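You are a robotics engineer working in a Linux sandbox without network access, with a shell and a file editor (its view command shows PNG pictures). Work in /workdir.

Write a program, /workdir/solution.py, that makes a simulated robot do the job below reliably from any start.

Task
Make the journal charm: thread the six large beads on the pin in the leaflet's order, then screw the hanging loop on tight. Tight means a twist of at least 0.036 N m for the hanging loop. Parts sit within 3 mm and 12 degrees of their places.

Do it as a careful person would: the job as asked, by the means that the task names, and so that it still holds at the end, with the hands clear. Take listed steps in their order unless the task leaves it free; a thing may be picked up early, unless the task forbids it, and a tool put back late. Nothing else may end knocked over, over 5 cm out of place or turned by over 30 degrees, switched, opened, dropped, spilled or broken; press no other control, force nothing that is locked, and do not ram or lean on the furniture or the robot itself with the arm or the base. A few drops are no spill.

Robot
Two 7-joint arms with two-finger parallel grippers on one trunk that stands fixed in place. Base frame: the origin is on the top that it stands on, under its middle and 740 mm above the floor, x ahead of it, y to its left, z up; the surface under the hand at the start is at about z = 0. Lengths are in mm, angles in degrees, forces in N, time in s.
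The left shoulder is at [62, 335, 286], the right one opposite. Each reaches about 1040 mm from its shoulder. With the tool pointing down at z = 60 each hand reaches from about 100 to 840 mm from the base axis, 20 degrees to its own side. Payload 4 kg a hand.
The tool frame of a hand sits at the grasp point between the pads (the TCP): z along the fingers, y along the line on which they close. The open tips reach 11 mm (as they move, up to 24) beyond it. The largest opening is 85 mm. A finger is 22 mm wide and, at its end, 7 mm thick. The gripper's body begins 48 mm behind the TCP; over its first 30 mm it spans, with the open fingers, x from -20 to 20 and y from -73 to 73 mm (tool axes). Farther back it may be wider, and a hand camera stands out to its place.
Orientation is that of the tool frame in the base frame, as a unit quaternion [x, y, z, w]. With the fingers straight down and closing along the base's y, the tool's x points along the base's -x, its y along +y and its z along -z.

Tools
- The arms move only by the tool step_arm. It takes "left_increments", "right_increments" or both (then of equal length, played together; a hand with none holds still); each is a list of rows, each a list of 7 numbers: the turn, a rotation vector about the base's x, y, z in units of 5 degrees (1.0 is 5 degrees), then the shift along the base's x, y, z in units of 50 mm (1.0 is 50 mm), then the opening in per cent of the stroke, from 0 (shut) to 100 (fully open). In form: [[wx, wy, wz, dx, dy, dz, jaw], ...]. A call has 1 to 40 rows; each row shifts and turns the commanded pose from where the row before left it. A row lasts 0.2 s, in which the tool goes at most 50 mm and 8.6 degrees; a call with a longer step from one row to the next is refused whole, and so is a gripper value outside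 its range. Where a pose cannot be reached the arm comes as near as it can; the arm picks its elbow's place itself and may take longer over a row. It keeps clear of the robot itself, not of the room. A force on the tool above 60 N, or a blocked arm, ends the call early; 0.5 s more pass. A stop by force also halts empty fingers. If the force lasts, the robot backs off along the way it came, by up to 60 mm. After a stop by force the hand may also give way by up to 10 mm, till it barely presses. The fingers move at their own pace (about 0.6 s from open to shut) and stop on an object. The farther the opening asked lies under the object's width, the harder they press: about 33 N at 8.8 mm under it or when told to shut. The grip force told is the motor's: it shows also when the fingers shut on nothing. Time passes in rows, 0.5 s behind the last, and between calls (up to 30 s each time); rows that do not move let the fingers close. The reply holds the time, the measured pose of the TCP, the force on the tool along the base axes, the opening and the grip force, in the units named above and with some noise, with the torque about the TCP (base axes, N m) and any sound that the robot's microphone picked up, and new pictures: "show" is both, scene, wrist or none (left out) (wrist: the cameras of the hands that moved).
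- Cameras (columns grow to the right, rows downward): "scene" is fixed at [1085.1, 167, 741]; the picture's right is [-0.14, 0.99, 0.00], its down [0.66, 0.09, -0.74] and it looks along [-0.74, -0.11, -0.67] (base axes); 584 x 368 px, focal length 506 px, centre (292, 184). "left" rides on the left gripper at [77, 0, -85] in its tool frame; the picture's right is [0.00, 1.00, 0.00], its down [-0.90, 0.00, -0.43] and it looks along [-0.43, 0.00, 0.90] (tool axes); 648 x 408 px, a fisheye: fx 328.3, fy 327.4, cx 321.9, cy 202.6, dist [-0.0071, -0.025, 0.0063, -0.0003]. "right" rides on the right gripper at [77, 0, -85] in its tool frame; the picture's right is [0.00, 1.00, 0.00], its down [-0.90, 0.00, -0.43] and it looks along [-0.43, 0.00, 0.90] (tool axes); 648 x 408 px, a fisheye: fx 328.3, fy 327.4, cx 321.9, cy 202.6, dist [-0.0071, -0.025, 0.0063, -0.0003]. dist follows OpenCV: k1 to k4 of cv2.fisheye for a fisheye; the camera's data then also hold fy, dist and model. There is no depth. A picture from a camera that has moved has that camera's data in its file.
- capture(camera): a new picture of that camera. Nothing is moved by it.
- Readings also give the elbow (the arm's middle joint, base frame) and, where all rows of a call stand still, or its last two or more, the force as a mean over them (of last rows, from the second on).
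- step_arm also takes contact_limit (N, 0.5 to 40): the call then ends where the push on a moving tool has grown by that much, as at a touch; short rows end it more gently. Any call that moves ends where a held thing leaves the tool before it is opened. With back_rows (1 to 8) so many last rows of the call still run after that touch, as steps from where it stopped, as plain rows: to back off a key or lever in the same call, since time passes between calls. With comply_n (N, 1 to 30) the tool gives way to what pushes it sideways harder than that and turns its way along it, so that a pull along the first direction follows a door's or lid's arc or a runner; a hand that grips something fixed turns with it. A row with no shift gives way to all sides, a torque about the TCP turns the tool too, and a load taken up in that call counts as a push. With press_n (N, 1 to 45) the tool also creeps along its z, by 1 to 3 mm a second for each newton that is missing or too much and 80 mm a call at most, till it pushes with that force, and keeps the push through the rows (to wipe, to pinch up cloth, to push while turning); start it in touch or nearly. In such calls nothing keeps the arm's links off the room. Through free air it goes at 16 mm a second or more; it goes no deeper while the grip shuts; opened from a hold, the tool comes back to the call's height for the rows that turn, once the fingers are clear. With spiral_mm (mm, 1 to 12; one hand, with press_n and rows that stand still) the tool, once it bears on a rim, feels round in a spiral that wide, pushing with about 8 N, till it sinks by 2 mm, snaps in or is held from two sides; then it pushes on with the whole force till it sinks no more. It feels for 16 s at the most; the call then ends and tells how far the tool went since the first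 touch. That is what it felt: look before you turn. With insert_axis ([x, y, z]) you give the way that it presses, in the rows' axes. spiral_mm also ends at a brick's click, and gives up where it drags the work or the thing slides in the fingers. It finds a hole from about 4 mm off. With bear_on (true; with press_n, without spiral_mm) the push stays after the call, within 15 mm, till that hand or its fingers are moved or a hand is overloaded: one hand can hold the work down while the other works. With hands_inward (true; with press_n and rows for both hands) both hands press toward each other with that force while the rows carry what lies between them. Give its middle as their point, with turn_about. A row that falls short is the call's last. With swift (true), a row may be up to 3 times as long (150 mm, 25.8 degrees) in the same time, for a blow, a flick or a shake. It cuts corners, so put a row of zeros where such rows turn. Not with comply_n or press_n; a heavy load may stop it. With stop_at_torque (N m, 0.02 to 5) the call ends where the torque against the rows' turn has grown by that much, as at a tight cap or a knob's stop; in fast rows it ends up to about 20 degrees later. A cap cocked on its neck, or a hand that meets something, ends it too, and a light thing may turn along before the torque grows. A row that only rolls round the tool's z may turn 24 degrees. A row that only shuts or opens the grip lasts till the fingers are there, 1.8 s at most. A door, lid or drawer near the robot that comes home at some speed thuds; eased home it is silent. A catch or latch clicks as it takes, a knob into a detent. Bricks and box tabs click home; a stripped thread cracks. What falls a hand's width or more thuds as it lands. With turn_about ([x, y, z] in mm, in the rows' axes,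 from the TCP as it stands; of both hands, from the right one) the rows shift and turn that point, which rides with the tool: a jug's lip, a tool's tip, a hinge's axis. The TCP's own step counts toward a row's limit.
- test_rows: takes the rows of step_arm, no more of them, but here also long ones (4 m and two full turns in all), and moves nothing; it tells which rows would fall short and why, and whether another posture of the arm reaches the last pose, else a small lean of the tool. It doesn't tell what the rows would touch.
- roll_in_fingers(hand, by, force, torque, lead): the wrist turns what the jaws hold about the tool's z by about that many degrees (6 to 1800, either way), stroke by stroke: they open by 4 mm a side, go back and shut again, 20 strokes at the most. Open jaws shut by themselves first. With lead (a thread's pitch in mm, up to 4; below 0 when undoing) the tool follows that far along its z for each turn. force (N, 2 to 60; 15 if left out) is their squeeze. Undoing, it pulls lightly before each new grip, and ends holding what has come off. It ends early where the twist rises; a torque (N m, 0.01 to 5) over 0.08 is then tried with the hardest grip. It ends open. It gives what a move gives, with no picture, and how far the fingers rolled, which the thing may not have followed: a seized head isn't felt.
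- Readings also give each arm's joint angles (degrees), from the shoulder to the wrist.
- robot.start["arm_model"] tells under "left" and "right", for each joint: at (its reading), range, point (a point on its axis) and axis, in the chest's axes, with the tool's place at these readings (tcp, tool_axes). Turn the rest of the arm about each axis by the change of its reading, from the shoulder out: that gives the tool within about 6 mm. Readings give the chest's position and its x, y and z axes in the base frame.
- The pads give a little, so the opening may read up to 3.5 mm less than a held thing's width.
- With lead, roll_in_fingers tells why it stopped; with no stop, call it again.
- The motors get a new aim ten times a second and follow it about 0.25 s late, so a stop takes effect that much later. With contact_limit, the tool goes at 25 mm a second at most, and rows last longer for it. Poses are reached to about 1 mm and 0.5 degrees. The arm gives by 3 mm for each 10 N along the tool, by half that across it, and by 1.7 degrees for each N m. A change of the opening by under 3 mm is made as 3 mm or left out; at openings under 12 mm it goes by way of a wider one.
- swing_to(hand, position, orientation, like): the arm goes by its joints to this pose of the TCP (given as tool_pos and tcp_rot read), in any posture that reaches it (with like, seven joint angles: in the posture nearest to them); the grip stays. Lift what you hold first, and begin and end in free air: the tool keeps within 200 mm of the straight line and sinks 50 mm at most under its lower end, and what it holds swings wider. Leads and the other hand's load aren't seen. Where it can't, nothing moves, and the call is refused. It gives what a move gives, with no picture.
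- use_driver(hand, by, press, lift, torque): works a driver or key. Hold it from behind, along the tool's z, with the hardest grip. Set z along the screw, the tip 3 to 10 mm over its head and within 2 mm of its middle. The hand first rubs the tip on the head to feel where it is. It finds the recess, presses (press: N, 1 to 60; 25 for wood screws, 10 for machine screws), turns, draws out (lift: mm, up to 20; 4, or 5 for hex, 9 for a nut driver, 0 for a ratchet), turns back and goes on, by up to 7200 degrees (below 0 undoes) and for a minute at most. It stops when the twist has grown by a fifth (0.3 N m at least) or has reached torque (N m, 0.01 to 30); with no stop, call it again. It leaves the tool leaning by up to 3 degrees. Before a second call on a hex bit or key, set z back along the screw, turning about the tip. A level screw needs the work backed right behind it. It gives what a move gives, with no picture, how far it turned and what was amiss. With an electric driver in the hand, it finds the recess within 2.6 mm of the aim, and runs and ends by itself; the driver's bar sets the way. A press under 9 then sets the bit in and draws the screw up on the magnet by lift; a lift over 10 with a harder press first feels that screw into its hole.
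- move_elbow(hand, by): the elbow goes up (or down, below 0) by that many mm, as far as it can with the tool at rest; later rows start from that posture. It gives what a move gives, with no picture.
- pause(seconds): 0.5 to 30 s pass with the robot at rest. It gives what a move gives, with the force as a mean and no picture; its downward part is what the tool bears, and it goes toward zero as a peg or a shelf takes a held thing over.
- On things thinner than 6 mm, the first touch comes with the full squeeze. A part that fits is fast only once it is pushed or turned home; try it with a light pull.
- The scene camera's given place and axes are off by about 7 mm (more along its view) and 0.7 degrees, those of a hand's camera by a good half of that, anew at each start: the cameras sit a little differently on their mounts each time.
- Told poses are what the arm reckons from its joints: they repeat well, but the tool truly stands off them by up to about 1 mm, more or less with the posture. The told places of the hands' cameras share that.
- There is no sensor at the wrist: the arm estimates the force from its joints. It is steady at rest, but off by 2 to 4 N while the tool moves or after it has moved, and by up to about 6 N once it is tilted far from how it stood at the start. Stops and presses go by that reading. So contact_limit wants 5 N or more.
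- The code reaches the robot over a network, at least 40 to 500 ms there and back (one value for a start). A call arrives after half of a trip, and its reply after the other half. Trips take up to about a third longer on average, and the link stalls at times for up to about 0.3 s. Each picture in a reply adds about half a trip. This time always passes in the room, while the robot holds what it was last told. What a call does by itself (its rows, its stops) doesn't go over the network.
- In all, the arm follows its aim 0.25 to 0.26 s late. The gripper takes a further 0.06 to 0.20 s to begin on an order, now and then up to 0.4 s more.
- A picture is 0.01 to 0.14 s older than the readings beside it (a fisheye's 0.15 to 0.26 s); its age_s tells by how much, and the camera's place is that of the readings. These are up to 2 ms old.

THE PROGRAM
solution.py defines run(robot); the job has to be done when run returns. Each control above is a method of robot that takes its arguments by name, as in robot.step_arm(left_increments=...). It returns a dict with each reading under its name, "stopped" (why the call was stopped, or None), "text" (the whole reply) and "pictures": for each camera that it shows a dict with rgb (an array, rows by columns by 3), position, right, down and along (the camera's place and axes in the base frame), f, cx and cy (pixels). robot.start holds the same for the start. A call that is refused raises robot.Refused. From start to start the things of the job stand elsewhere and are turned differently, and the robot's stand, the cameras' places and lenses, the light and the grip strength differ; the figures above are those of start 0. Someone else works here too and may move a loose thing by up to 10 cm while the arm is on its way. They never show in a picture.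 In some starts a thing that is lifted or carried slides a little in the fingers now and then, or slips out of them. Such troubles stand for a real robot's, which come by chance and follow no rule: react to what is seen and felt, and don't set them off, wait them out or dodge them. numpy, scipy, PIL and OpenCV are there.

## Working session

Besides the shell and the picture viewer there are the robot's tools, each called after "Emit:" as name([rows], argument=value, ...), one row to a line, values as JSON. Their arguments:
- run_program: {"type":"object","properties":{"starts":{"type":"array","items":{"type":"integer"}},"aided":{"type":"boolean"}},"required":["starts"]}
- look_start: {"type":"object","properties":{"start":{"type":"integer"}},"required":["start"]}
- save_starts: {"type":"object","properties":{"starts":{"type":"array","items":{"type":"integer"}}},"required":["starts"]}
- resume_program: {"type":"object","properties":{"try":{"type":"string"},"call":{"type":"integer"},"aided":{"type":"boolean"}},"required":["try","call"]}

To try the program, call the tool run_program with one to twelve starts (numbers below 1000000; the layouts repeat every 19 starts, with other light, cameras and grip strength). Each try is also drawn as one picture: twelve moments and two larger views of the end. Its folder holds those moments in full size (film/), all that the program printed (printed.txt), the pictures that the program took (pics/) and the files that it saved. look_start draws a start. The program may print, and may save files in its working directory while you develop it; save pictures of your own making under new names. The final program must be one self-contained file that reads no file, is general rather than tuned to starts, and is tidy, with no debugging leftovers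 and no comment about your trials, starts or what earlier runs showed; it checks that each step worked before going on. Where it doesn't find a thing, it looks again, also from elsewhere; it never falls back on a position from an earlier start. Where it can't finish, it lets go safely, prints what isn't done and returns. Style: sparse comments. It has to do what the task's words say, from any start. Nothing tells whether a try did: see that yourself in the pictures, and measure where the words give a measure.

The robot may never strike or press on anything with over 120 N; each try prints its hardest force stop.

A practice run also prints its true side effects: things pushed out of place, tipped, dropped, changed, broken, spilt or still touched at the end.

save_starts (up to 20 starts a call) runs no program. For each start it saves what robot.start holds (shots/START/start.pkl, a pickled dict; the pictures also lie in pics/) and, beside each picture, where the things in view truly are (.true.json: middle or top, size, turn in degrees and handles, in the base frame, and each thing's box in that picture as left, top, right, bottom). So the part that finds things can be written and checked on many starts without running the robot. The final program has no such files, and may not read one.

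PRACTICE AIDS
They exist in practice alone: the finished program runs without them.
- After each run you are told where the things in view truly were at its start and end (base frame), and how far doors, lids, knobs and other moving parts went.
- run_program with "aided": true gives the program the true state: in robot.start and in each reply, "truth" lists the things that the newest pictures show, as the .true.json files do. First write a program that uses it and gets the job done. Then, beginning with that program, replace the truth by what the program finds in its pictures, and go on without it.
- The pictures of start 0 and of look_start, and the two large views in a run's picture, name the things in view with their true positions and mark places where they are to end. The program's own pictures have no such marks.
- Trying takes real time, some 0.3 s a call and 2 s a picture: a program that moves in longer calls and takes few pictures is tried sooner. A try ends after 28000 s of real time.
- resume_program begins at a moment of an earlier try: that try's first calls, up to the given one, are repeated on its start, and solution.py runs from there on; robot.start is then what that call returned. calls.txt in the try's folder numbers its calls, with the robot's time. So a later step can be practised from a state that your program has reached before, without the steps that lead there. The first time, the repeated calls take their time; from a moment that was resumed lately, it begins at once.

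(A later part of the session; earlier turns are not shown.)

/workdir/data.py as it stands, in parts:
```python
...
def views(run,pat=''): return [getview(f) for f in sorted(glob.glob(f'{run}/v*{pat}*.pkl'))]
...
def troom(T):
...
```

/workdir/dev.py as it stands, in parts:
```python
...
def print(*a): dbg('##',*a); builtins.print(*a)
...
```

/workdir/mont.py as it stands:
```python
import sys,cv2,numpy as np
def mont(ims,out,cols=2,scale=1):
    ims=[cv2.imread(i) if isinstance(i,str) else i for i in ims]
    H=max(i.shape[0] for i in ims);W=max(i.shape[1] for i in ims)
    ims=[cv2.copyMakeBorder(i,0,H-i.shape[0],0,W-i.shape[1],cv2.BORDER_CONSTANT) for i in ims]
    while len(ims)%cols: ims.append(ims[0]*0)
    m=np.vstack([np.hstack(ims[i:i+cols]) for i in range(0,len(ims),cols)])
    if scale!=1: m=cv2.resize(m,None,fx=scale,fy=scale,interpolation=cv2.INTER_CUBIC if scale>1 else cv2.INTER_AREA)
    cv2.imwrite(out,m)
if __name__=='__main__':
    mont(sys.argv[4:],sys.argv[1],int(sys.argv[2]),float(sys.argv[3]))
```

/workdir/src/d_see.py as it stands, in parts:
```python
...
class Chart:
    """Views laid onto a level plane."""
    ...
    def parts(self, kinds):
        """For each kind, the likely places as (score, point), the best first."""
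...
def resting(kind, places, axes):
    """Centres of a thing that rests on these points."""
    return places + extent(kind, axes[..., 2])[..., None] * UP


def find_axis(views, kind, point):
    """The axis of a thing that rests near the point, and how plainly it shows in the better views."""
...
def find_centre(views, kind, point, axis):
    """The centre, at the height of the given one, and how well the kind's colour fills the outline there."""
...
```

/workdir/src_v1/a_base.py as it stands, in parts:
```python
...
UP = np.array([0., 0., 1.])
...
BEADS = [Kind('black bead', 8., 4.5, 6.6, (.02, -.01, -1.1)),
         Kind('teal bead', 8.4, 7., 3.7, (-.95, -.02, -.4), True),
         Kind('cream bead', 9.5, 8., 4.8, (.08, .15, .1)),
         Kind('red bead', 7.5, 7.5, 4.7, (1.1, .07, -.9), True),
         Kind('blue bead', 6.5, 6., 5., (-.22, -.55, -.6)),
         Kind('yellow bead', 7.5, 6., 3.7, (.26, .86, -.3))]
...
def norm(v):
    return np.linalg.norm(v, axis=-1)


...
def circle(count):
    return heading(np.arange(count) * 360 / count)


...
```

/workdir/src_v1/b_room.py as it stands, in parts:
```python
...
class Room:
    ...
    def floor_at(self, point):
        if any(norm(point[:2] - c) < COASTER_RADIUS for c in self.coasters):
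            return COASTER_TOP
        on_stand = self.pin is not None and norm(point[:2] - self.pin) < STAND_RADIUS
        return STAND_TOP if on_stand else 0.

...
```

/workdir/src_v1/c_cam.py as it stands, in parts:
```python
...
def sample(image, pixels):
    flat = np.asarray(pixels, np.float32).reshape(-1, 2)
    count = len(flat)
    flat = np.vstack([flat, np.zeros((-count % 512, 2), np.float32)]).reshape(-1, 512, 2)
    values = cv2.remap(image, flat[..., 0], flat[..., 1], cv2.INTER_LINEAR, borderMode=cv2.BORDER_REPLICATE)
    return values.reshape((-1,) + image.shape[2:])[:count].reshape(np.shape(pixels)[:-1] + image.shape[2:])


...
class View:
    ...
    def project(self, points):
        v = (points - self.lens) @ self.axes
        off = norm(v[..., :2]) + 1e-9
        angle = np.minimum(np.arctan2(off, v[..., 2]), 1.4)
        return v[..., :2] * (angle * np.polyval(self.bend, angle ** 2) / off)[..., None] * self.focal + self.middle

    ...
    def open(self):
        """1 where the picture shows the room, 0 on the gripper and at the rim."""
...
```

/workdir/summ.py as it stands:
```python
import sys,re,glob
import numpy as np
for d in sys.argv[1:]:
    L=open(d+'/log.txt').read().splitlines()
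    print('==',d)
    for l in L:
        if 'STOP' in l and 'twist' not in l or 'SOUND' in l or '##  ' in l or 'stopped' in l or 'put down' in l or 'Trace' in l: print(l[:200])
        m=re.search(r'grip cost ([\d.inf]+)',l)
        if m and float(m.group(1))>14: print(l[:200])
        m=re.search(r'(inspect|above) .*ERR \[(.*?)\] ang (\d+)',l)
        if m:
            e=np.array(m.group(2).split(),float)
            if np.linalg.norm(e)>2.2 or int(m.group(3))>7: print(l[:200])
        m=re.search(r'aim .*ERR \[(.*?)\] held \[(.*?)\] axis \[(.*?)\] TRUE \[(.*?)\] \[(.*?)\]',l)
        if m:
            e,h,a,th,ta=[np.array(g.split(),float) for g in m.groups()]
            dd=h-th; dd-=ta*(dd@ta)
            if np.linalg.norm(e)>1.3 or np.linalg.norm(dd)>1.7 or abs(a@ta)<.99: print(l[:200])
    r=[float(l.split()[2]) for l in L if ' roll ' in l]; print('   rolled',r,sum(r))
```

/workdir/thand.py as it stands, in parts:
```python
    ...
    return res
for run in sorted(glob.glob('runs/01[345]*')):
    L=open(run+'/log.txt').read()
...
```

Emit:
run_program(starts=[38,39,43,44,46,48], aided=true)

```text
start 38: the program ran to its end; ended at 1049 s after 479 calls; force stops 0; side effects: none; picture: runs/017_start38/film.png
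truly, at the start (base frame, mm): large black bead middle [470.0, 165.0, 5.0], turned 42.0 degrees; large teal bead middle [593.0, 248.0, 7.0], turned -166.0 degrees; large cream bead middle [428.0, -99.0, 8.0], turned 104.0 degrees; large red bead middle [559.0, -6.0, 8.0], turned -151.0 degrees; large blue bead middle [383.0, 174.0, 12.0], turned 34.0 degrees; large yellow bead middle [473.0, -46.0, 6.0], turned -123.0 degrees; hanging loop middle [539.0, -65.0, 6.0], turned 53.0 degrees; leaflet middle [458.0, -335.0, 133.0], turned -180.0 degrees; small teal bead middle [396.0, 99.0, 11.0], turned -146.0 degrees; charm pin middle [500.0, 45.0, 67.0], turned 180.0 degrees; cork coaster middle [353.0, 101.0, 3.0], turned -146.0 degrees; small red bead middle [625.0, 75.0, 11.0], turned 180.0 degrees
truly, at the end (base frame, mm): large black bead middle [500.0, 45.0, 46.0], turned 31.0 degrees; large teal bead middle [500.0, 45.0, 57.0], turned -155.0 degrees; large cream bead middle [500.0, 45.0, 72.0], turned 122.0 degrees; large red bead middle [500.0, 45.0, 87.0], turned -148.0 degrees; large blue bead middle [500.0, 45.0, 101.0], turned 27.0 degrees; large yellow bead middle [500.0, 45.0, 113.0], turned -108.0 degrees; hanging loop middle [447.0, 34.0, 6.0], turned -7.0 degrees
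order: black bead, teal bead, cream bead, red bead, blue bead, yellow bead
  the black bead is not in the fingers
black bead is on the pin
  the teal bead is not in the fingers
teal bead is on the pin
cream bead is on the pin
  the red bead is not in the fingers
red bead is on the pin
blue bead is on the pin
yellow bead is on the pin
  the hanging loop is not in the fingers
  the fingers met something beside the hanging loop
  the fingers met something beside the hanging loop
  the fingers met something beside the hanging loop
  the fingers met something beside the hanging loop
  the fingers met something beside the hanging loop
  the fingers met something beside the hanging loop
  the fingers met something beside the hanging loop
  the fingers met something beside the hanging loop
  the fingers met something beside the hanging loop
stopped: the fingers met something beside the hanging loop. Not done: screw the hanging loop on tight
robot time 1049 cpu 45

start 39: the program ran to its end; ended at 624 s after 330 calls; force stops 0; side effects: none; picture: runs/017_start39/film.png
truly, at the start (base frame, mm): large black bead middle [724.0, 95.0, 11.0], turned -85.0 degrees; large teal bead middle [285.0, 125.0, 13.0], turned 97.0 degrees; large cream bead middle [483.0, -95.0, 8.0], turned -49.0 degrees; large red bead middle [492.0, -47.0, 8.0], turned 105.0 degrees; large blue bead middle [547.0, 176.0, 6.0], turned 148.0 degrees; large yellow bead middle [632.0, 10.0, 12.0], turned 70.0 degrees; hanging loop middle [639.0, -55.0, 11.0], turned 155.0 degrees; charm pin middle [500.0, 45.0, 67.0], turned 180.0 degrees; cork coaster middle [332.0, 108.0, 3.0], turned 164.0 degrees; leaflet middle [609.0, -303.0, 133.0], turned 177.0 degrees
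truly, at the end (base frame, mm): large black bead middle [500.0, 45.0, 46.0], turned -102.0 degrees; large teal bead middle [500.0, 45.0, 57.0], turned 154.0 degrees; large cream bead middle [810.0, -119.0, 9.0], turned 142.0 degrees; large red bead middle [492.0, -47.0, 8.0], turned 105.0 degrees; large blue bead middle [547.0, 176.0, 6.0], turned 148.0 degrees; large yellow bead middle [632.0, 10.0, 12.0], turned 70.0 degrees; hanging loop middle [639.0, -55.0, 11.0], turned 155.0 degrees
order: black bead, teal bead, cream bead, red bead, blue bead, yellow bead
black bead is on the pin
  the teal bead is not in the fingers
teal bead is on the pin
  the cream bead is not in the fingers
  the cream bead was not found
  the cream bead was not found
  the cream bead was not found
  the cream bead was not found
  the cream bead was not found
  the cream bead was not found
  the cream bead was not found
  the cream bead was not found
  the cream bead was not found
stopped: the cream bead was not found. Not done: thread the cream bead, thread the red bead, thread the blue bead, thread the yellow bead, screw the hanging loop on tight
robot time 624 cpu 27

start 43: the program ran to its end; ended at 974 s after 399 calls; force stops 0; side effects: none; picture: runs/017_start43/film.png
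truly, at the start (base frame, mm): large black bead middle [188.0, -124.0, 11.0], turned 148.0 degrees; large teal bead middle [58.0, 150.0, 7.0], turned 30.0 degrees; large cream bead middle [305.0, -217.0, 8.0], turned 65.0 degrees; large red bead middle [366.0, 196.0, 8.0], turned 105.0 degrees; large blue bead middle [414.0, -84.0, 6.0], turned -63.0 degrees; large yellow bead middle [4.0, 211.0, 6.0], turned -125.0 degrees; hanging loop middle [346.0, 294.0, 6.0], turned 110.0 degrees; leaflet middle [593.0, -14.0, 133.0], turned -84.0 degrees; charm pin middle [205.0, 100.0, 67.0], turned -90.0 degrees; glue stick middle [600.0, -430.0, 49.0], turned -90.0 degrees; small teal bead middle [178.0, -40.0, 11.0], turned -88.0 degrees; cork coaster middle [205.0, 265.0, 3.0], turned -90.0 degrees; small red bead middle [175.0, 225.0, 11.0], turned -90.0 degrees; cork coaster middle [155.0, -76.0, 3.0], turned -88.0 degrees
truly, at the end (base frame, mm): large black bead middle [205.0, 100.0, 46.0], turned 158.0 degrees; large teal bead middle [205.0, 100.0, 57.0], turned 15.0 degrees; large cream bead middle [205.0, 100.0, 72.0], turned -9.0 degrees; large red bead middle [205.0, 100.0, 88.0], turned -128.0 degrees; large blue bead middle [205.0, 100.0, 101.0], turned 152.0 degrees; large yellow bead middle [205.0, 100.0, 113.0], turned -164.0 degrees; hanging loop middle [205.0, 100.0, 130.0], turned -172.0 degrees
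order: black bead, teal bead, cream bead, red bead, blue bead, yellow bead
  the black bead is not in the fingers
black bead is on the pin
teal bead is on the pin
  the cream bead is not in the fingers
cream bead is on the pin
  the red bead is not in the fingers
red bead is on the pin
  the blue bead is not in the fingers
blue bead is on the pin
yellow bead is on the pin
  the hanging loop is not in the fingers
hanging loop is on the pin
hanging loop is tight
robot time 974 cpu 23

start 44: the program ran to its end; ended at 984 s after 336 calls; force stops 0; side effects: none; picture: runs/017_start44/film.png
truly, at the start (base frame, mm): large black bead middle [178.0, -280.0, 11.0], turned 43.0 degrees; large teal bead middle [269.0, -140.0, 7.0], turned 140.0 degrees; large cream bead middle [411.0, -162.0, 8.0], turned 44.0 degrees; large red bead middle [149.0, -28.0, 8.0], turned -118.0 degrees; large blue bead middle [331.0, -32.0, 6.0], turned -116.0 degrees; large yellow bead middle [378.0, 49.0, 6.0], turned 78.0 degrees; hanging loop middle [325.0, -86.0, 6.0], turned 142.0 degrees; leaflet middle [631.0, 72.0, 133.0], turned -94.0 degrees; small teal bead middle [295.0, -239.0, 11.0], turned -114.0 degrees; charm pin middle [255.0, -50.0, 67.0], turned -90.0 degrees; cork coaster middle [258.0, -260.0, 3.0], turned -114.0 degrees; glue stick middle [650.0, -580.0, 49.0], turned -90.0 degrees; small red bead middle [225.0, 75.0, 11.0], turned -90.0 degrees; cork coaster middle [255.0, 115.0, 3.0], turned -90.0 degrees
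truly, at the end (base frame, mm): large black bead middle [255.0, -50.0, 46.0], turned 53.0 degrees; large teal bead middle [255.0, -50.0, 57.0], turned 134.0 degrees; large cream bead middle [255.0, -50.0, 72.0], turned 43.0 degrees; large red bead middle [255.0, -50.0, 88.0], turned -99.0 degrees; large blue bead middle [255.0, -50.0, 101.0], turned 94.0 degrees; large yellow bead middle [255.0, -50.0, 113.0], turned 75.0 degrees; hanging loop middle [255.0, -50.0, 130.0], turned -138.0 degrees
order: black bead, teal bead, cream bead, red bead, blue bead, yellow bead
  the black bead is not in the fingers
black bead is on the pin
  the teal bead is not in the fingers
teal bead is on the pin
cream bead is on the pin
  the red bead is not in the fingers
red bead is on the pin
  the blue bead is not in the fingers
blue bead is on the pin
yellow bead is on the pin
hanging loop is on the pin
hanging loop is tight
robot time 984 cpu 21

start 46: the program ran to its end; ended at 901 s after 345 calls; force stops 0; side effects: none; picture: runs/017_start46/film.png
truly, at the start (base frame, mm): large black bead middle [324.0, -182.0, 11.0], turned -94.0 degrees; large teal bead middle [389.0, -18.0, 7.0], turned 80.0 degrees; large cream bead middle [391.0, -90.0, 8.0], turned -104.0 degrees; large red bead middle [265.0, 219.0, 14.0], turned 65.0 degrees; large blue bead middle [163.0, 16.0, 6.0], turned -18.0 degrees; large yellow bead middle [232.0, -81.0, 12.0], turned -93.0 degrees; hanging loop middle [120.0, 50.0, 6.0], turned 121.0 degrees; leaflet middle [541.0, 115.0, 133.0], turned -90.0 degrees; small teal bead middle [288.0, -113.0, 11.0], turned -88.0 degrees; cork coaster middle [264.0, -149.0, 3.0], turned -88.0 degrees; charm pin middle [255.0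, 0.0, 67.0], turned -90.0 degrees; small red bead middle [271.0, 120.0, 11.0], turned -82.0 degrees; glue stick middle [650.0, -530.0, 49.0], turned -90.0 degrees; cork coaster middle [296.0, 163.0, 3.0], turned -82.0 degrees
truly, at the end (base frame, mm): large black bead middle [255.0, 0.0, 46.0], turned -62.0 degrees; large teal bead middle [255.0, 0.0, 57.0], turned 63.0 degrees; large cream bead middle [255.0, 0.0, 72.0], turned -72.0 degrees; large red bead middle [255.0, 0.0, 88.0], turned 53.0 degrees; large blue bead middle [255.0, 0.0, 101.0], turned 37.0 degrees; large yellow bead middle [255.0, 0.0, 113.0], turned -94.0 degrees; hanging loop middle [255.0, 0.0, 130.0], turned 174.0 degrees
order: black bead, teal bead, cream bead, red bead, blue bead, yellow bead
  the black bead is not in the fingers
black bead is on the pin
teal bead is on the pin
  the cream bead is not in the fingers
cream bead is on the pin
  the red bead is not in the fingers
red bead is on the pin
  the blue bead is not in the fingers
blue bead is on the pin
yellow bead is on the pin
hanging loop is on the pin
hanging loop is tight
robot time 901 cpu 24

start 48: the program ran to its end; ended at 682 s after 334 calls; force stops 0; side effects: charm bead teal on the floor; picture: runs/017_start48/film.png
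truly, at the start (base frame, mm): large black bead middle [472.0, 137.0, 5.0], turned -47.0 degrees; large teal bead middle [517.0, 153.0, 13.0], turned 33.0 degrees; large cream bead middle [566.0, 29.0, 8.0], turned -50.0 degrees; large red bead middle [559.0, -14.0, 8.0], turned -27.0 degrees; large blue bead middle [523.0, -119.0, 6.0], turned -169.0 degrees; large yellow bead middle [361.0, -75.0, 6.0], turned -171.0 degrees; hanging loop middle [709.0, -97.0, 6.0], turned -142.0 degrees; leaflet middle [468.0, -297.0, 133.0], turned 177.0 degrees; small red bead middle [559.0, 192.0, 11.0], turned 177.0 degrees; cork coaster middle [597.0, 160.0, 3.0], turned 177.0 degrees; charm pin middle [500.0, 45.0, 67.0], turned 180.0 degrees; small teal bead middle [370.0, 20.0, 11.0], turned 180.0 degrees; cork coaster middle [335.0, 45.0, 3.0], turned 180.0 degrees
truly, at the end (base frame, mm): large black bead middle [500.0, 45.0, 46.0], turned -46.0 degrees; large cream bead middle [566.0, 29.0, 8.0], turned -50.0 degrees; large red bead middle [559.0, -14.0, 8.0], turned -27.0 degrees; large blue bead middle [523.0, -119.0, 6.0], turned -169.0 degrees; large yellow bead middle [361.0, -75.0, 6.0], turned -171.0 degrees; hanging loop middle [709.0, -97.0, 6.0], turned -142.0 degrees
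order: black bead, teal bead, cream bead, red bead, blue bead, yellow bead
  the black bead is not in the fingers
black bead is on the pin
  the teal bead is not in the fingers
  the teal bead was not found
  the teal bead was not found
  the teal bead was not found
  the teal bead was not found
  the teal bead was not found
  the teal bead was not found
  the teal bead was not found
  the teal bead was not found
  the teal bead was not found
stopped: the teal bead was not found. Not done: thread the teal bead, thread the cream bead, thread the red bead, thread the blue bead, thread the yellow bead, screw the hanging loop on tight
robot time 682 cpu 28
```

```bash
cd /workdir && grep -h "SLIP" runs/017*/log.txt | cut -c1-190; echo; sed -n '/SLIP hanging/,$p' runs/017_start38/log.txt | head -48 | cut -c1-200; echo; sed -n '/SLIP cream/,$p' runs/017_start39/log.txt | head -24 | cut -c1-200
```

```text
 116.2 !!!! SLIP black bead from [468.3 164.3  95.3] now (array([463., 161.,   5.]), array([0., 0., 1.]))
 220.2 !!!! SLIP teal bead from [591.4 247.6  95.9] now (array([578., 266.,   7.]), array([-0.,  0., -1.]))
 346.8 !!!! SLIP red bead from [558.3  -5.6  96. ] now (array([559.,  -5.,   8.]), array([0., 0., 1.]))
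 515.3 !!!! SLIP hanging loop from [441.6 106.6 159. ] now (array([448.77,  37.45,   6.  ]), array([-0.14, -0.99,  0.  ]))
 160.5 !!!! SLIP teal bead from [465.7  26.  172.1] now (array([428.,  -3.,   7.]), array([0., 0., 1.]))
 247.2 !!!! SLIP cream bead from [460.3  46.  172.7] now (array([ 775., -123.,    9.]), array([-0.37,  0.83, -0.41]))
 122.8 !!!! SLIP black bead from [205.6  99.9 172.3] now (array([205., 100.,  46.]), array([0., 0., 1.]))
 203.0 !!!! SLIP cream bead from [ 306.1 -216.3   96.2] now (array([ 330., -298.,    8.]), array([-0., -0., -1.]))
 326.8 !!!! SLIP red bead from [176.4 127.4 172.6] now (array([ 94., 207.,   8.]), array([ 0.72, -0.69,  0.  ]))
 481.5 !!!! SLIP blue bead from [415.4 -83.4  95.6] now (array([391., -59.,   6.]), array([ 0.,  0., -1.]))
 615.0 !!!! SLIP hanging loop from [345.5 294.1  95.7] now (array([338.83, 291.12,   6.  ]), array([0.94, 0.34, 0.  ]))
 163.1 !!!! SLIP black bead from [ 176.  -278.5  101.2] now (array([ 177., -279.,   11.]), array([0., 0., 1.]))
 301.2 !!!! SLIP teal bead from [254.3 -48.7 133.3] now (array([255., -50.,  57.]), array([0., 0., 1.]))
 381.6 !!!! SLIP red bead from [149.5 -26.9  95.9] now (array([140., -90.,   8.]), array([0., 0., 1.]))
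 479.9 !!!! SLIP blue bead from [233.6 -83.2 172.6] now (array([  73., -199.,    7.]), array([ 0.9 , -0.44,  0.  ]))
 679.2 !!!! SLIP yellow bead from [255.1 -49.2 134.2] now (array([255., -50., 113.]), array([0., 0., 1.]))
 738.6 !!!! SLIP hanging loop from [276.3 -55.7 129.6] now (array([255. , -50. , 127.5]), array([0., 0., 1.]))
 123.6 !!!! SLIP black bead from [255.9   0.6 172.3] now (array([388., 104.,   8.]), array([ 0.95, -0.33,  0.  ]))
 348.3 !!!! SLIP cream bead from [390.6 -90.9  95.7] now (array([307., -97.,  14.]), array([-0., -0., -1.]))
 442.8 !!!! SLIP red bead from [255.   -0.6 172.6] now (array([255.,   0.,  87.]), array([0., 0., 1.]))
 477.1 !!!! SLIP blue bead from [161.6  15.3  96. ] now (array([127.,  89.,   6.]), array([ 0., -0., -1.]))
 115.9 !!!! SLIP black bead from [471.3 137.   95.6] now (array([483., 125.,   5.]), array([0., 0., 1.]))
 217.0 !!!! SLIP teal bead from [516.3 153.3 101.5] now (array([ 929.,  485., -732.]), array([-0.1 , -0.83,  0.54]))

 515.3 !!!! SLIP hanging loop from [441.6 106.6 159. ] now (array([448.77,  37.45,   6.  ]), array([-0.14, -0.99,  0.  ]))
 518.8   look 85 hanging_take_aim left [441.  106.2 159.3]
 520.8   look 86 hanging_take_aim left [518.6 127.1 158.7]
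 522.6   look 87 hanging_take_aim left [494.1  63.4 158.4]
 522.6 ##   the hanging loop is not in the fingers
 523.6 === mount hanging loop
 524.7   look 88 hanging_on_pin left [494.4  63.6 179.7]
 551.8   look 89 hanging_on_pin right [513.3  28.3 230.6]
 560.0   look 90 hanging_on_pin right [500.4  39.1 232.8]
 560.0 on_pin False (array([448.77,  37.45,   6.  ]), array([-0.14, -0.99,  0.  ]))
 562.8   look 91 hanging_find right [500.3  50.3 284.3]
 567.5   look 92 hanging_find right [450.6  11.7 134.9]
 567.5   axis (array([-0.1 , -0.99,  0.  ]), np.float64(0.9656022085157634)) 1
 567.5   centre [449.3   36.73   6.  ] 0.75 3.35
 567.5 inspect [449.3   36.73   6.  ] [-0.1  -0.99  0.  ] 0.0 ERR [ 0.53 -0.71  0.  ] ang 2 true axis [-0.14 -0.99  0.  ]
 567.5 grip cost inf None None None None 0.0 False
 567.5 grip cost 4.5 right [-3.   0.  19.5] [ 0.23 -0.97  0.  ] pitch 0 tilt 90 26.0 False
 579.0   look 93 hanging_measure_from_above right [446.7  35.9  70.5]
 579.0   centre [449.15  37.18   6.  ] 0.54 3.24
 579.0 above [449.15  37.18   6.  ] 0.0 ERR [ 0.38 -0.26  0.  ] ang 2 true axis [-0.14 -0.99  0.  ]
 582.1   STOP stopped in row 5 (right hand): the force on the tool changed by as much as was asked; the commanded pose now lies on the row's line, as far 
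 582.1 ##   the fingers met something beside the hanging loop
 583.2 === mount hanging loop
 591.6   look 94 hanging_find right [449.   11.4 134.9]
 591.6   axis (array([-0.03, -1.  , -0.  ]), np.float64(0.9605554642770714)) 1
 595.9   look 95 hanging_inspect right [441.6   2.1  86.8]
 601.7   look 96 hanging_inspect right [442.1  39.8  94.4]
 613.8   look 97 hanging_inspect right [425.6  67.2  85.8]
 618.3   look 98 hanging_inspect right [434.8  44.3  93.1]
 618.3   axis (array([-0.12, -0.99,  0.  ]), np.float64(1.0886482000350952)) 5
 618.3   centre [448.33  38.19   6.  ] 0.67 3.41
 618.3 inspect [448.33  38.19   6.  ] [-0.12 -0.99  0.  ] 0.0 ERR [0.65 0.73 0.  ] ang 0 true axis [-0.12 -0.99  0.  ]
 618.3 grip cost inf None None None None 0.0 False
 618.3 grip cost 3.9 right [-3.   0.  19.5] [ 0.25 -0.97  0.  ] pitch 0 tilt 90 26.0 False
 634.0   look 99 hanging_measure_from_above right [445.4  37.2  71. ]
 634.0   centre [448.25  38.19   6.  ] 0.61 3.37
 634.0 above [448.25  38.19   6.  ] 0.0 ERR [0.58 0.73 0.  ] ang 0 true axis [-0.12 -0.99  0.  ]
 637.0   STOP stopped in row 5 (right hand): the force on the tool changed by as much as was asked; the commanded pose now lies on the row's line, as far 
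 637.0 ##   the fingers met something beside the hanging loop
 638.1 === mount hanging loop
 646.5   look 100 hanging_find right [448.5  12.2 134.8]
 646.5   axis (array([-0.05, -1.  , -0.  ]), np.float64(0.9892090841320184)) 1
 650.8   look 101 hanging_inspect right [440.5   1.7  86.1]
 656.2   look 102 hanging_inspect right [441.5  41.2  94.3]
 667.1   look 103 hanging_inspect right [430.8  71.5  86.3]
 674.0   look 104 hanging_inspect right [435.1  46.3  93.4]
 674.0   axis (array([-0.12, -0.99,  0.  ]), np.float64(1.0)) 5
 674.0   centre [448.33  38.19   6.  ] 0.66 3.35

 247.2 !!!! SLIP cream bead from [460.3  46.  172.7] now (array([ 775., -123.,    9.]), array([-0.37,  0.83, -0.41]))
 249.7   look 37 cream_take_aim left [460.3  46.5 172.5]
 251.5   look 38 cream_take_aim left [540.6  46.2 172.8]
 252.9   look 39 cream_take_aim left [500.2  47.  172.7]
 252.9 ##   the cream bead is not in the fingers
 253.7 === mount cream bead
 254.7   look 40 cream_on_pin left [500.4  46.7 180.4]
 260.3   look 41 cream_on_pin left [505.8  47.5 176.4]
 264.5   look 42 cream_on_pin left [485.4  29.8 175. ]
 264.5 on_pin False (array([ 810., -119.,    9.]), array([ 0.56,  0.72, -0.41]))
 268.0   look 43 cream_find left [483.2  18.4 284.5]
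 270.7   look 44 cream_find left [397.1   8.5 284.3]
 275.6   look 45 cream_find left [604.6  46.1 280.3]
 279.0   look 46 cream_find left [411.1 237.  284.3]
 281.9   look 47 cream_find left [597.5 239.8 280.2]
 287.4   look 48 cream_find left [158.7  12.1 284.7]
 290.9   look 49 cream_find left [158.3 231.6 284.3]
 294.5   look 50 cream_find left [ 150.4 -147.5  280.3]
 294.5 ##   the cream bead was not found
 294.5 === mount cream bead
 295.7   look 51 cream_on_pin left [ 150.5 -147.6  280.3]
 305.2   look 52 cream_on_pin left [503.3  40.1 177.1]
 318.1   look 53 cream_on_pin left [490.   26.7 174.2]
 318.1 on_pin False (array([ 810., -119.,    9.]), array([ 0.56,  0.72, -0.41]))
```

```bash
cd /workdir && python summ.py runs/017_start4[346] | cut -c1-220
```

```text
== runs/017_start43
 120.8   SOUND heard: thud
 127.6 ##   the black bead is not in the fingers
 213.0 ##   the cream bead is not in the fingers
 324.9   SOUND heard: thud
 332.6 ##   the red bead is not in the fingers
 394.3 grip cost 14.3 right [ 5.86  0.   19.13] [ 0.97 -0.   -0.26] pitch -15 tilt 75 29.0 False
 490.1 ##   the blue bead is not in the fingers
 638.0 ##   the hanging loop is not in the fingers
 681.7 grip cost 16.2 right [-6.   0.  19.5] [1. 0. 0.] pitch 0 tilt 90 26.0 False
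   rolled [450.0, 450.0, 450.0, 450.0, 375.0, 2.0] 2177.0
== runs/017_start44
 173.9 ##   the black bead is not in the fingers
 244.6 aim [254.3 -48.7] ERR [-0.7  1.3] held [-0.32 -0.   21.79] axis [ 0.  0. -1.] TRUE [-0.18  0.4  20.8 ] [ 0.02  0.01 -1.  ] w 16.0 f 20
 289.1 aim [254.6 -48.5] ERR [-0.4  1.5] held [ 0.39 -0.   19.03] axis [ 0.  0. -1.] TRUE [ 1.03  0.38 18.7 ] [ 0.01 -0.02 -1.  ] w 16.8 f 18
 301.2 ##   the teal bead is not in the fingers
 392.2 ##   the red bead is not in the fingers
 457.5 inspect [329.33 -30.3    6.  ] [0. 0. 1.] 0.0 ERR [-1.67  1.7   0.  ] ang 0 true axis [0. 0. 1.]
 477.6   SOUND heard: thud
 487.9 ##   the blue bead is not in the fingers
 563.1 grip cost 21.4 left [ 6.67  0.   19.97] [ 0.97 -0.   -0.26] pitch -15 tilt 75 27.0 False
 690.4 grip cost 24.8 right [ 7.49  0.   20.79] [ 0.87  0.   -0.5 ] pitch -30 tilt 60 26.0 False
   rolled [450.0, 450.0, 450.0, 450.0, 371.0, 2.0] 2173.0
== runs/017_start46
 121.4   SOUND heard: thud
 128.5 ##   the black bead is not in the fingers
 356.4 ##   the cream bead is not in the fingers
 447.7 ##   the red bead is not in the fingers
 485.1 ##   the blue bead is not in the fingers
 588.9 grip cost 32.1 right [ 7.49  0.   20.79] [ 0.87  0.   -0.5 ] pitch -30 tilt 60 26.0 False
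 625.5 put down [175.1  75.4  87.9]
   rolled [450.0, 450.0, 450.0, 450.0, 401.0, 2.0] 2203.0
```

```bash
cd /workdir && cat > dist.py <<'EOF'
import re,glob,sys,numpy as np,collections
D=collections.defaultdict(list)
for d in sys.argv[1:]:
    L=open(d+'/log.txt').read().splitlines(); k=None; tag=None
    for i,l in enumerate(L):
        m=re.search(r'look \d+ (\w*?)_(\w+) ',l)
        if m: k,tag=m.groups()
        m=re.search(r'centre \[.*\] (\S+) (\S+)',l)
        if m and float(m.group(2))>1: D[k,tag[:4].replace('insp','find')].append((float(m.group(1)),float(m.group(2)),d[-7:]))
for key in sorted(D): print(key,len(D[key]),sorted(D[key])[:4],'minfit',min(x[1] for x in D[key]))
EOF
python dist.py runs/01[3457]*; sed -n '/def grips/,$p' src/b_room.py | head -5; cat tpath.py | head -30
```

```text
('black', 'find') 29 [(0.5, 2.47, 'start20'), (0.5, 2.61, 'start23'), (0.5, 2.68, 'start28'), (0.51, 2.52, 'start32')] minfit 1.93
('black', 'meas') 32 [(0.39, 2.43, 'start44'), (0.4, 2.42, 'start25'), (0.42, 2.61, 'start33'), (0.43, 2.69, 'start28')] minfit 2.19
('black', 'pick') 29 [(0.18, 2.45, 'start31'), (0.19, 2.66, 'start44'), (0.24, 2.58, 'start25'), (0.26, 2.35, 'start43')] minfit 2.24
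('blue', 'find') 26 [(0.69, 2.74, 'start44'), (0.71, 3.56, 'start37'), (0.72, 3.13, 'start43'), (0.72, 3.4, 'start38')] minfit 2.74
('blue', 'meas') 26 [(0.63, 3.33, 'start38'), (0.64, 3.3, 'start19'), (0.65, 3.06, 'start25'), (0.66, 3.11, 'start29')] minfit 3.06
('blue', 'pick') 26 [(0.48, 3.28, 'start19'), (0.49, 3.05, 'start46'), (0.53, 3.03, 'start25'), (0.53, 3.07, 'start27')] minfit 3.03
('cream', 'find') 27 [(0.6, 2.11, 'start29'), (0.6, 2.14, 'start20'), (0.6, 2.16, 'start38'), (0.61, 2.13, 'start39')] minfit 2.11
('cream', 'meas') 27 [(0.47, 2.13, 'start35'), (0.49, 2.12, 'start34'), (0.49, 2.21, 'start20'), (0.5, 2.26, 'start38')] minfit 2.03
('cream', 'pick') 26 [(0.38, 2.4, 'start38'), (0.39, 2.3, 'start35'), (0.41, 2.48, 'start39'), (0.41, 2.52, 'start28')] minfit 2.24
('hanging', 'find') 38 [(0.49, 2.84, 'start23'), (0.5, 2.95, 'start33'), (0.58, 2.91, 'start32'), (0.58, 3.0, 'start34')] minfit 2.84
('hanging', 'meas') 39 [(0.38, 3.03, 'start28'), (0.48, 3.24, 'start33'), (0.51, 3.04, 'start23'), (0.54, 3.24, 'start38')] minfit 3.02
('hanging', 'pick') 28 [(0.26, 2.85, 'start28'), (0.28, 3.08, 'start33'), (0.29, 2.83, 'start23'), (0.42, 2.81, 'start34')] minfit 2.81
('red', 'find') 26 [(0.46, 3.17, 'start28'), (0.65, 3.17, 'start23'), (0.69, 3.24, 'start29'), (0.69, 3.32, 'start37')] minfit 3.17
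('red', 'meas') 26 [(0.38, 3.29, 'start28'), (0.62, 3.25, 'start34'), (0.63, 3.22, 'start29'), (0.63, 3.3, 'start37')] minfit 3.22
('red', 'pick') 26 [(0.46, 3.49, 'start28'), (0.55, 3.59, 'start46'), (0.58, 3.64, 'start32'), (0.58, 3.65, 'start27')] minfit 3.34
('teal', 'find') 31 [(0.61, 2.6, 'start35'), (0.68, 3.1, 'start23'), (0.69, 3.1, 'start23'), (0.7, 3.08, 'start32')] minfit 2.6
('teal', 'meas') 30 [(0.57, 3.13, 'start44'), (0.62, 3.17, 'start25'), (0.65, 3.24, 'start19'), (0.65, 3.53, 'start34')] minfit 2.61
('teal', 'pick') 28 [(0.51, 3.04, 'start25'), (0.55, 3.13, 'start44'), (0.59, 3.41, 'start34'), (0.62, 3.25, 'start38')] minfit 2.89
('yellow', 'find') 23 [(0.67, 3.24, 'start20'), (0.69, 3.1, 'start27'), (0.7, 3.13, 'start46'), (0.81, 3.44, 'start35')] minfit 3.1
('yellow', 'meas') 23 [(0.64, 3.34, 'start20'), (0.65, 3.26, 'start27'), (0.66, 3.18, 'start46'), (0.77, 3.7, 'start31')] minfit 3.18
('yellow', 'pick') 23 [(0.48, 3.34, 'start20'), (0.55, 3.4, 'start27'), (0.58, 3.39, 'start46'), (0.73, 3.78, 'start31')] minfit 3.34
    def grips(self, thing, hands=HANDS, thread=True):
        """The best way to take a thing so that it can then be held with its hole upright."""
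        kind, upright = thing.kind, abs(thing.axis[2]) > np.cos(np.radians(4))
        if upright or not thread:
            yaws = np.arange(0, 360, 7.5)
from data import *
for i in (8,12):
    v=views(RUNS[i],'hanging_grip')[0]; r=troom(v.truth); r.stack=BEADS; th=r.things.pop(LOOP); h=v.hand
    p=v.tool+70*UP; q0=inverse(h,p,v.tool_axes,v.q[5]<0); r.joints[h]=q0
    held=v.to_tool(th.centre)*[1,0,1]
    for pitch in (90,):
        q,c=r.threading_poses(h,LOOP,np.array([6,0,19.5]),pitch); c=c+.02*norm((q-q0)*[1,1,1,1,1,1,.3])
        print(i,h,q0,r.leaflet,r.pin)
        for j in np.argsort(c)[:5]:
            if not np.isfinite(c[j]): break
            try:
                P=r.path(h,q0,q[j],12); print('  ',c[j],q[j]); 
                for w in P: print('       ',w,forward(h,w)[2])
            except Trouble as e: print('  ',c[j],q[j],e)
```

```bash
cd /workdir && cat > ttwin.py <<'EOF'
from data import *
from dataclasses import replace
out={'small':[], 'large':[]}
for run in sorted(glob.glob('runs/01[345]*')):
    for v in views(run,'_find'):
        r=troom(v.truth)
        for t in v.truth.values():
            if ('red' in t['name'] or 'teal' in t['name']) and 'bead' in t['name'] and t['centre'][2]<20:
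                c=np.array(t['centre']); k=BEADS[3] if 'red' in t['name'] else BEADS[1]
                if norm(c-v.lens)>255 or sample(v.open,v.project(c+12*circle(8))).min()<1: continue
                P=Chart([v],r,c,40,1.2,9).parts([k])[k]
                if not P or norm(P[0][1][:2]-c[:2])>8: continue
                g=np.r_[P[0][1][:2],r.floor_at(c)]; ax,pl=find_axis([v],k,g); cc,f,fit=find_centre([v],k,resting(k,g,ax),ax)
                tw=replace(k,radius=5.,half=4.7,end=2.5)
                _,f2,fit2=find_centre([v],tw,resting(tw,g,UP),UP)
                out[t['name'][:5]].append((round(float(fit-fit2),2),round(float(f),2),round(float(f2),2),k.name[:3],run[-2:]))
for k in out: print(k,len(out[k]),sorted(out[k])[:6],sorted(out[k])[-6:])
EOF
time python ttwin.py
```

```text
small 35 [(-2.05, 0.23, 0.81, 'tea', '19'), (-2.03, 0.21, 0.8, 'tea', '20'), (-2.02, 0.2, 0.8, 'tea', '31'), (-1.97, 0.18, 0.75, 'tea', '30'), (-1.96, 0.23, 0.8, 'tea', '37'), (-1.94, 0.25, 0.8, 'tea', '25')] [(-1.17, 0.15, 0.44, 'red', '19'), (-1.17, 0.18, 0.38, 'red', '20'), (-1.13, 0.25, 0.53, 'red', '20'), (-1.11, 0.19, 0.51, 'red', '29'), (-1.0, 0.12, 0.4, 'tea', '29'), (-0.91, 0.29, 0.57, 'red', '21')]
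large 53 [(0.47, 0.46, 0.37, 'red', '28'), (0.48, 0.69, 0.48, 'red', '37'), (0.51, 0.8, 0.23, 'red', '21'), (0.52, 0.66, 0.48, 'red', '23'), (0.63, 0.65, 0.42, 'red', '20'), (0.67, 0.69, 0.47, 'red', '29')] [(1.65, 0.78, 0.32, 'tea', '34'), (1.68, 0.85, 0.21, 'red', '31'), (1.7, 0.82, 0.33, 'tea', '37'), (1.72, 0.81, 0.33, 'tea', '37'), (1.76, 0.81, 0.28, 'tea', '30'), (1.76, 0.81, 0.32, 'tea', '24')]
real	0m19.323s
user	0m18.631s
sys	0m1.657s
```

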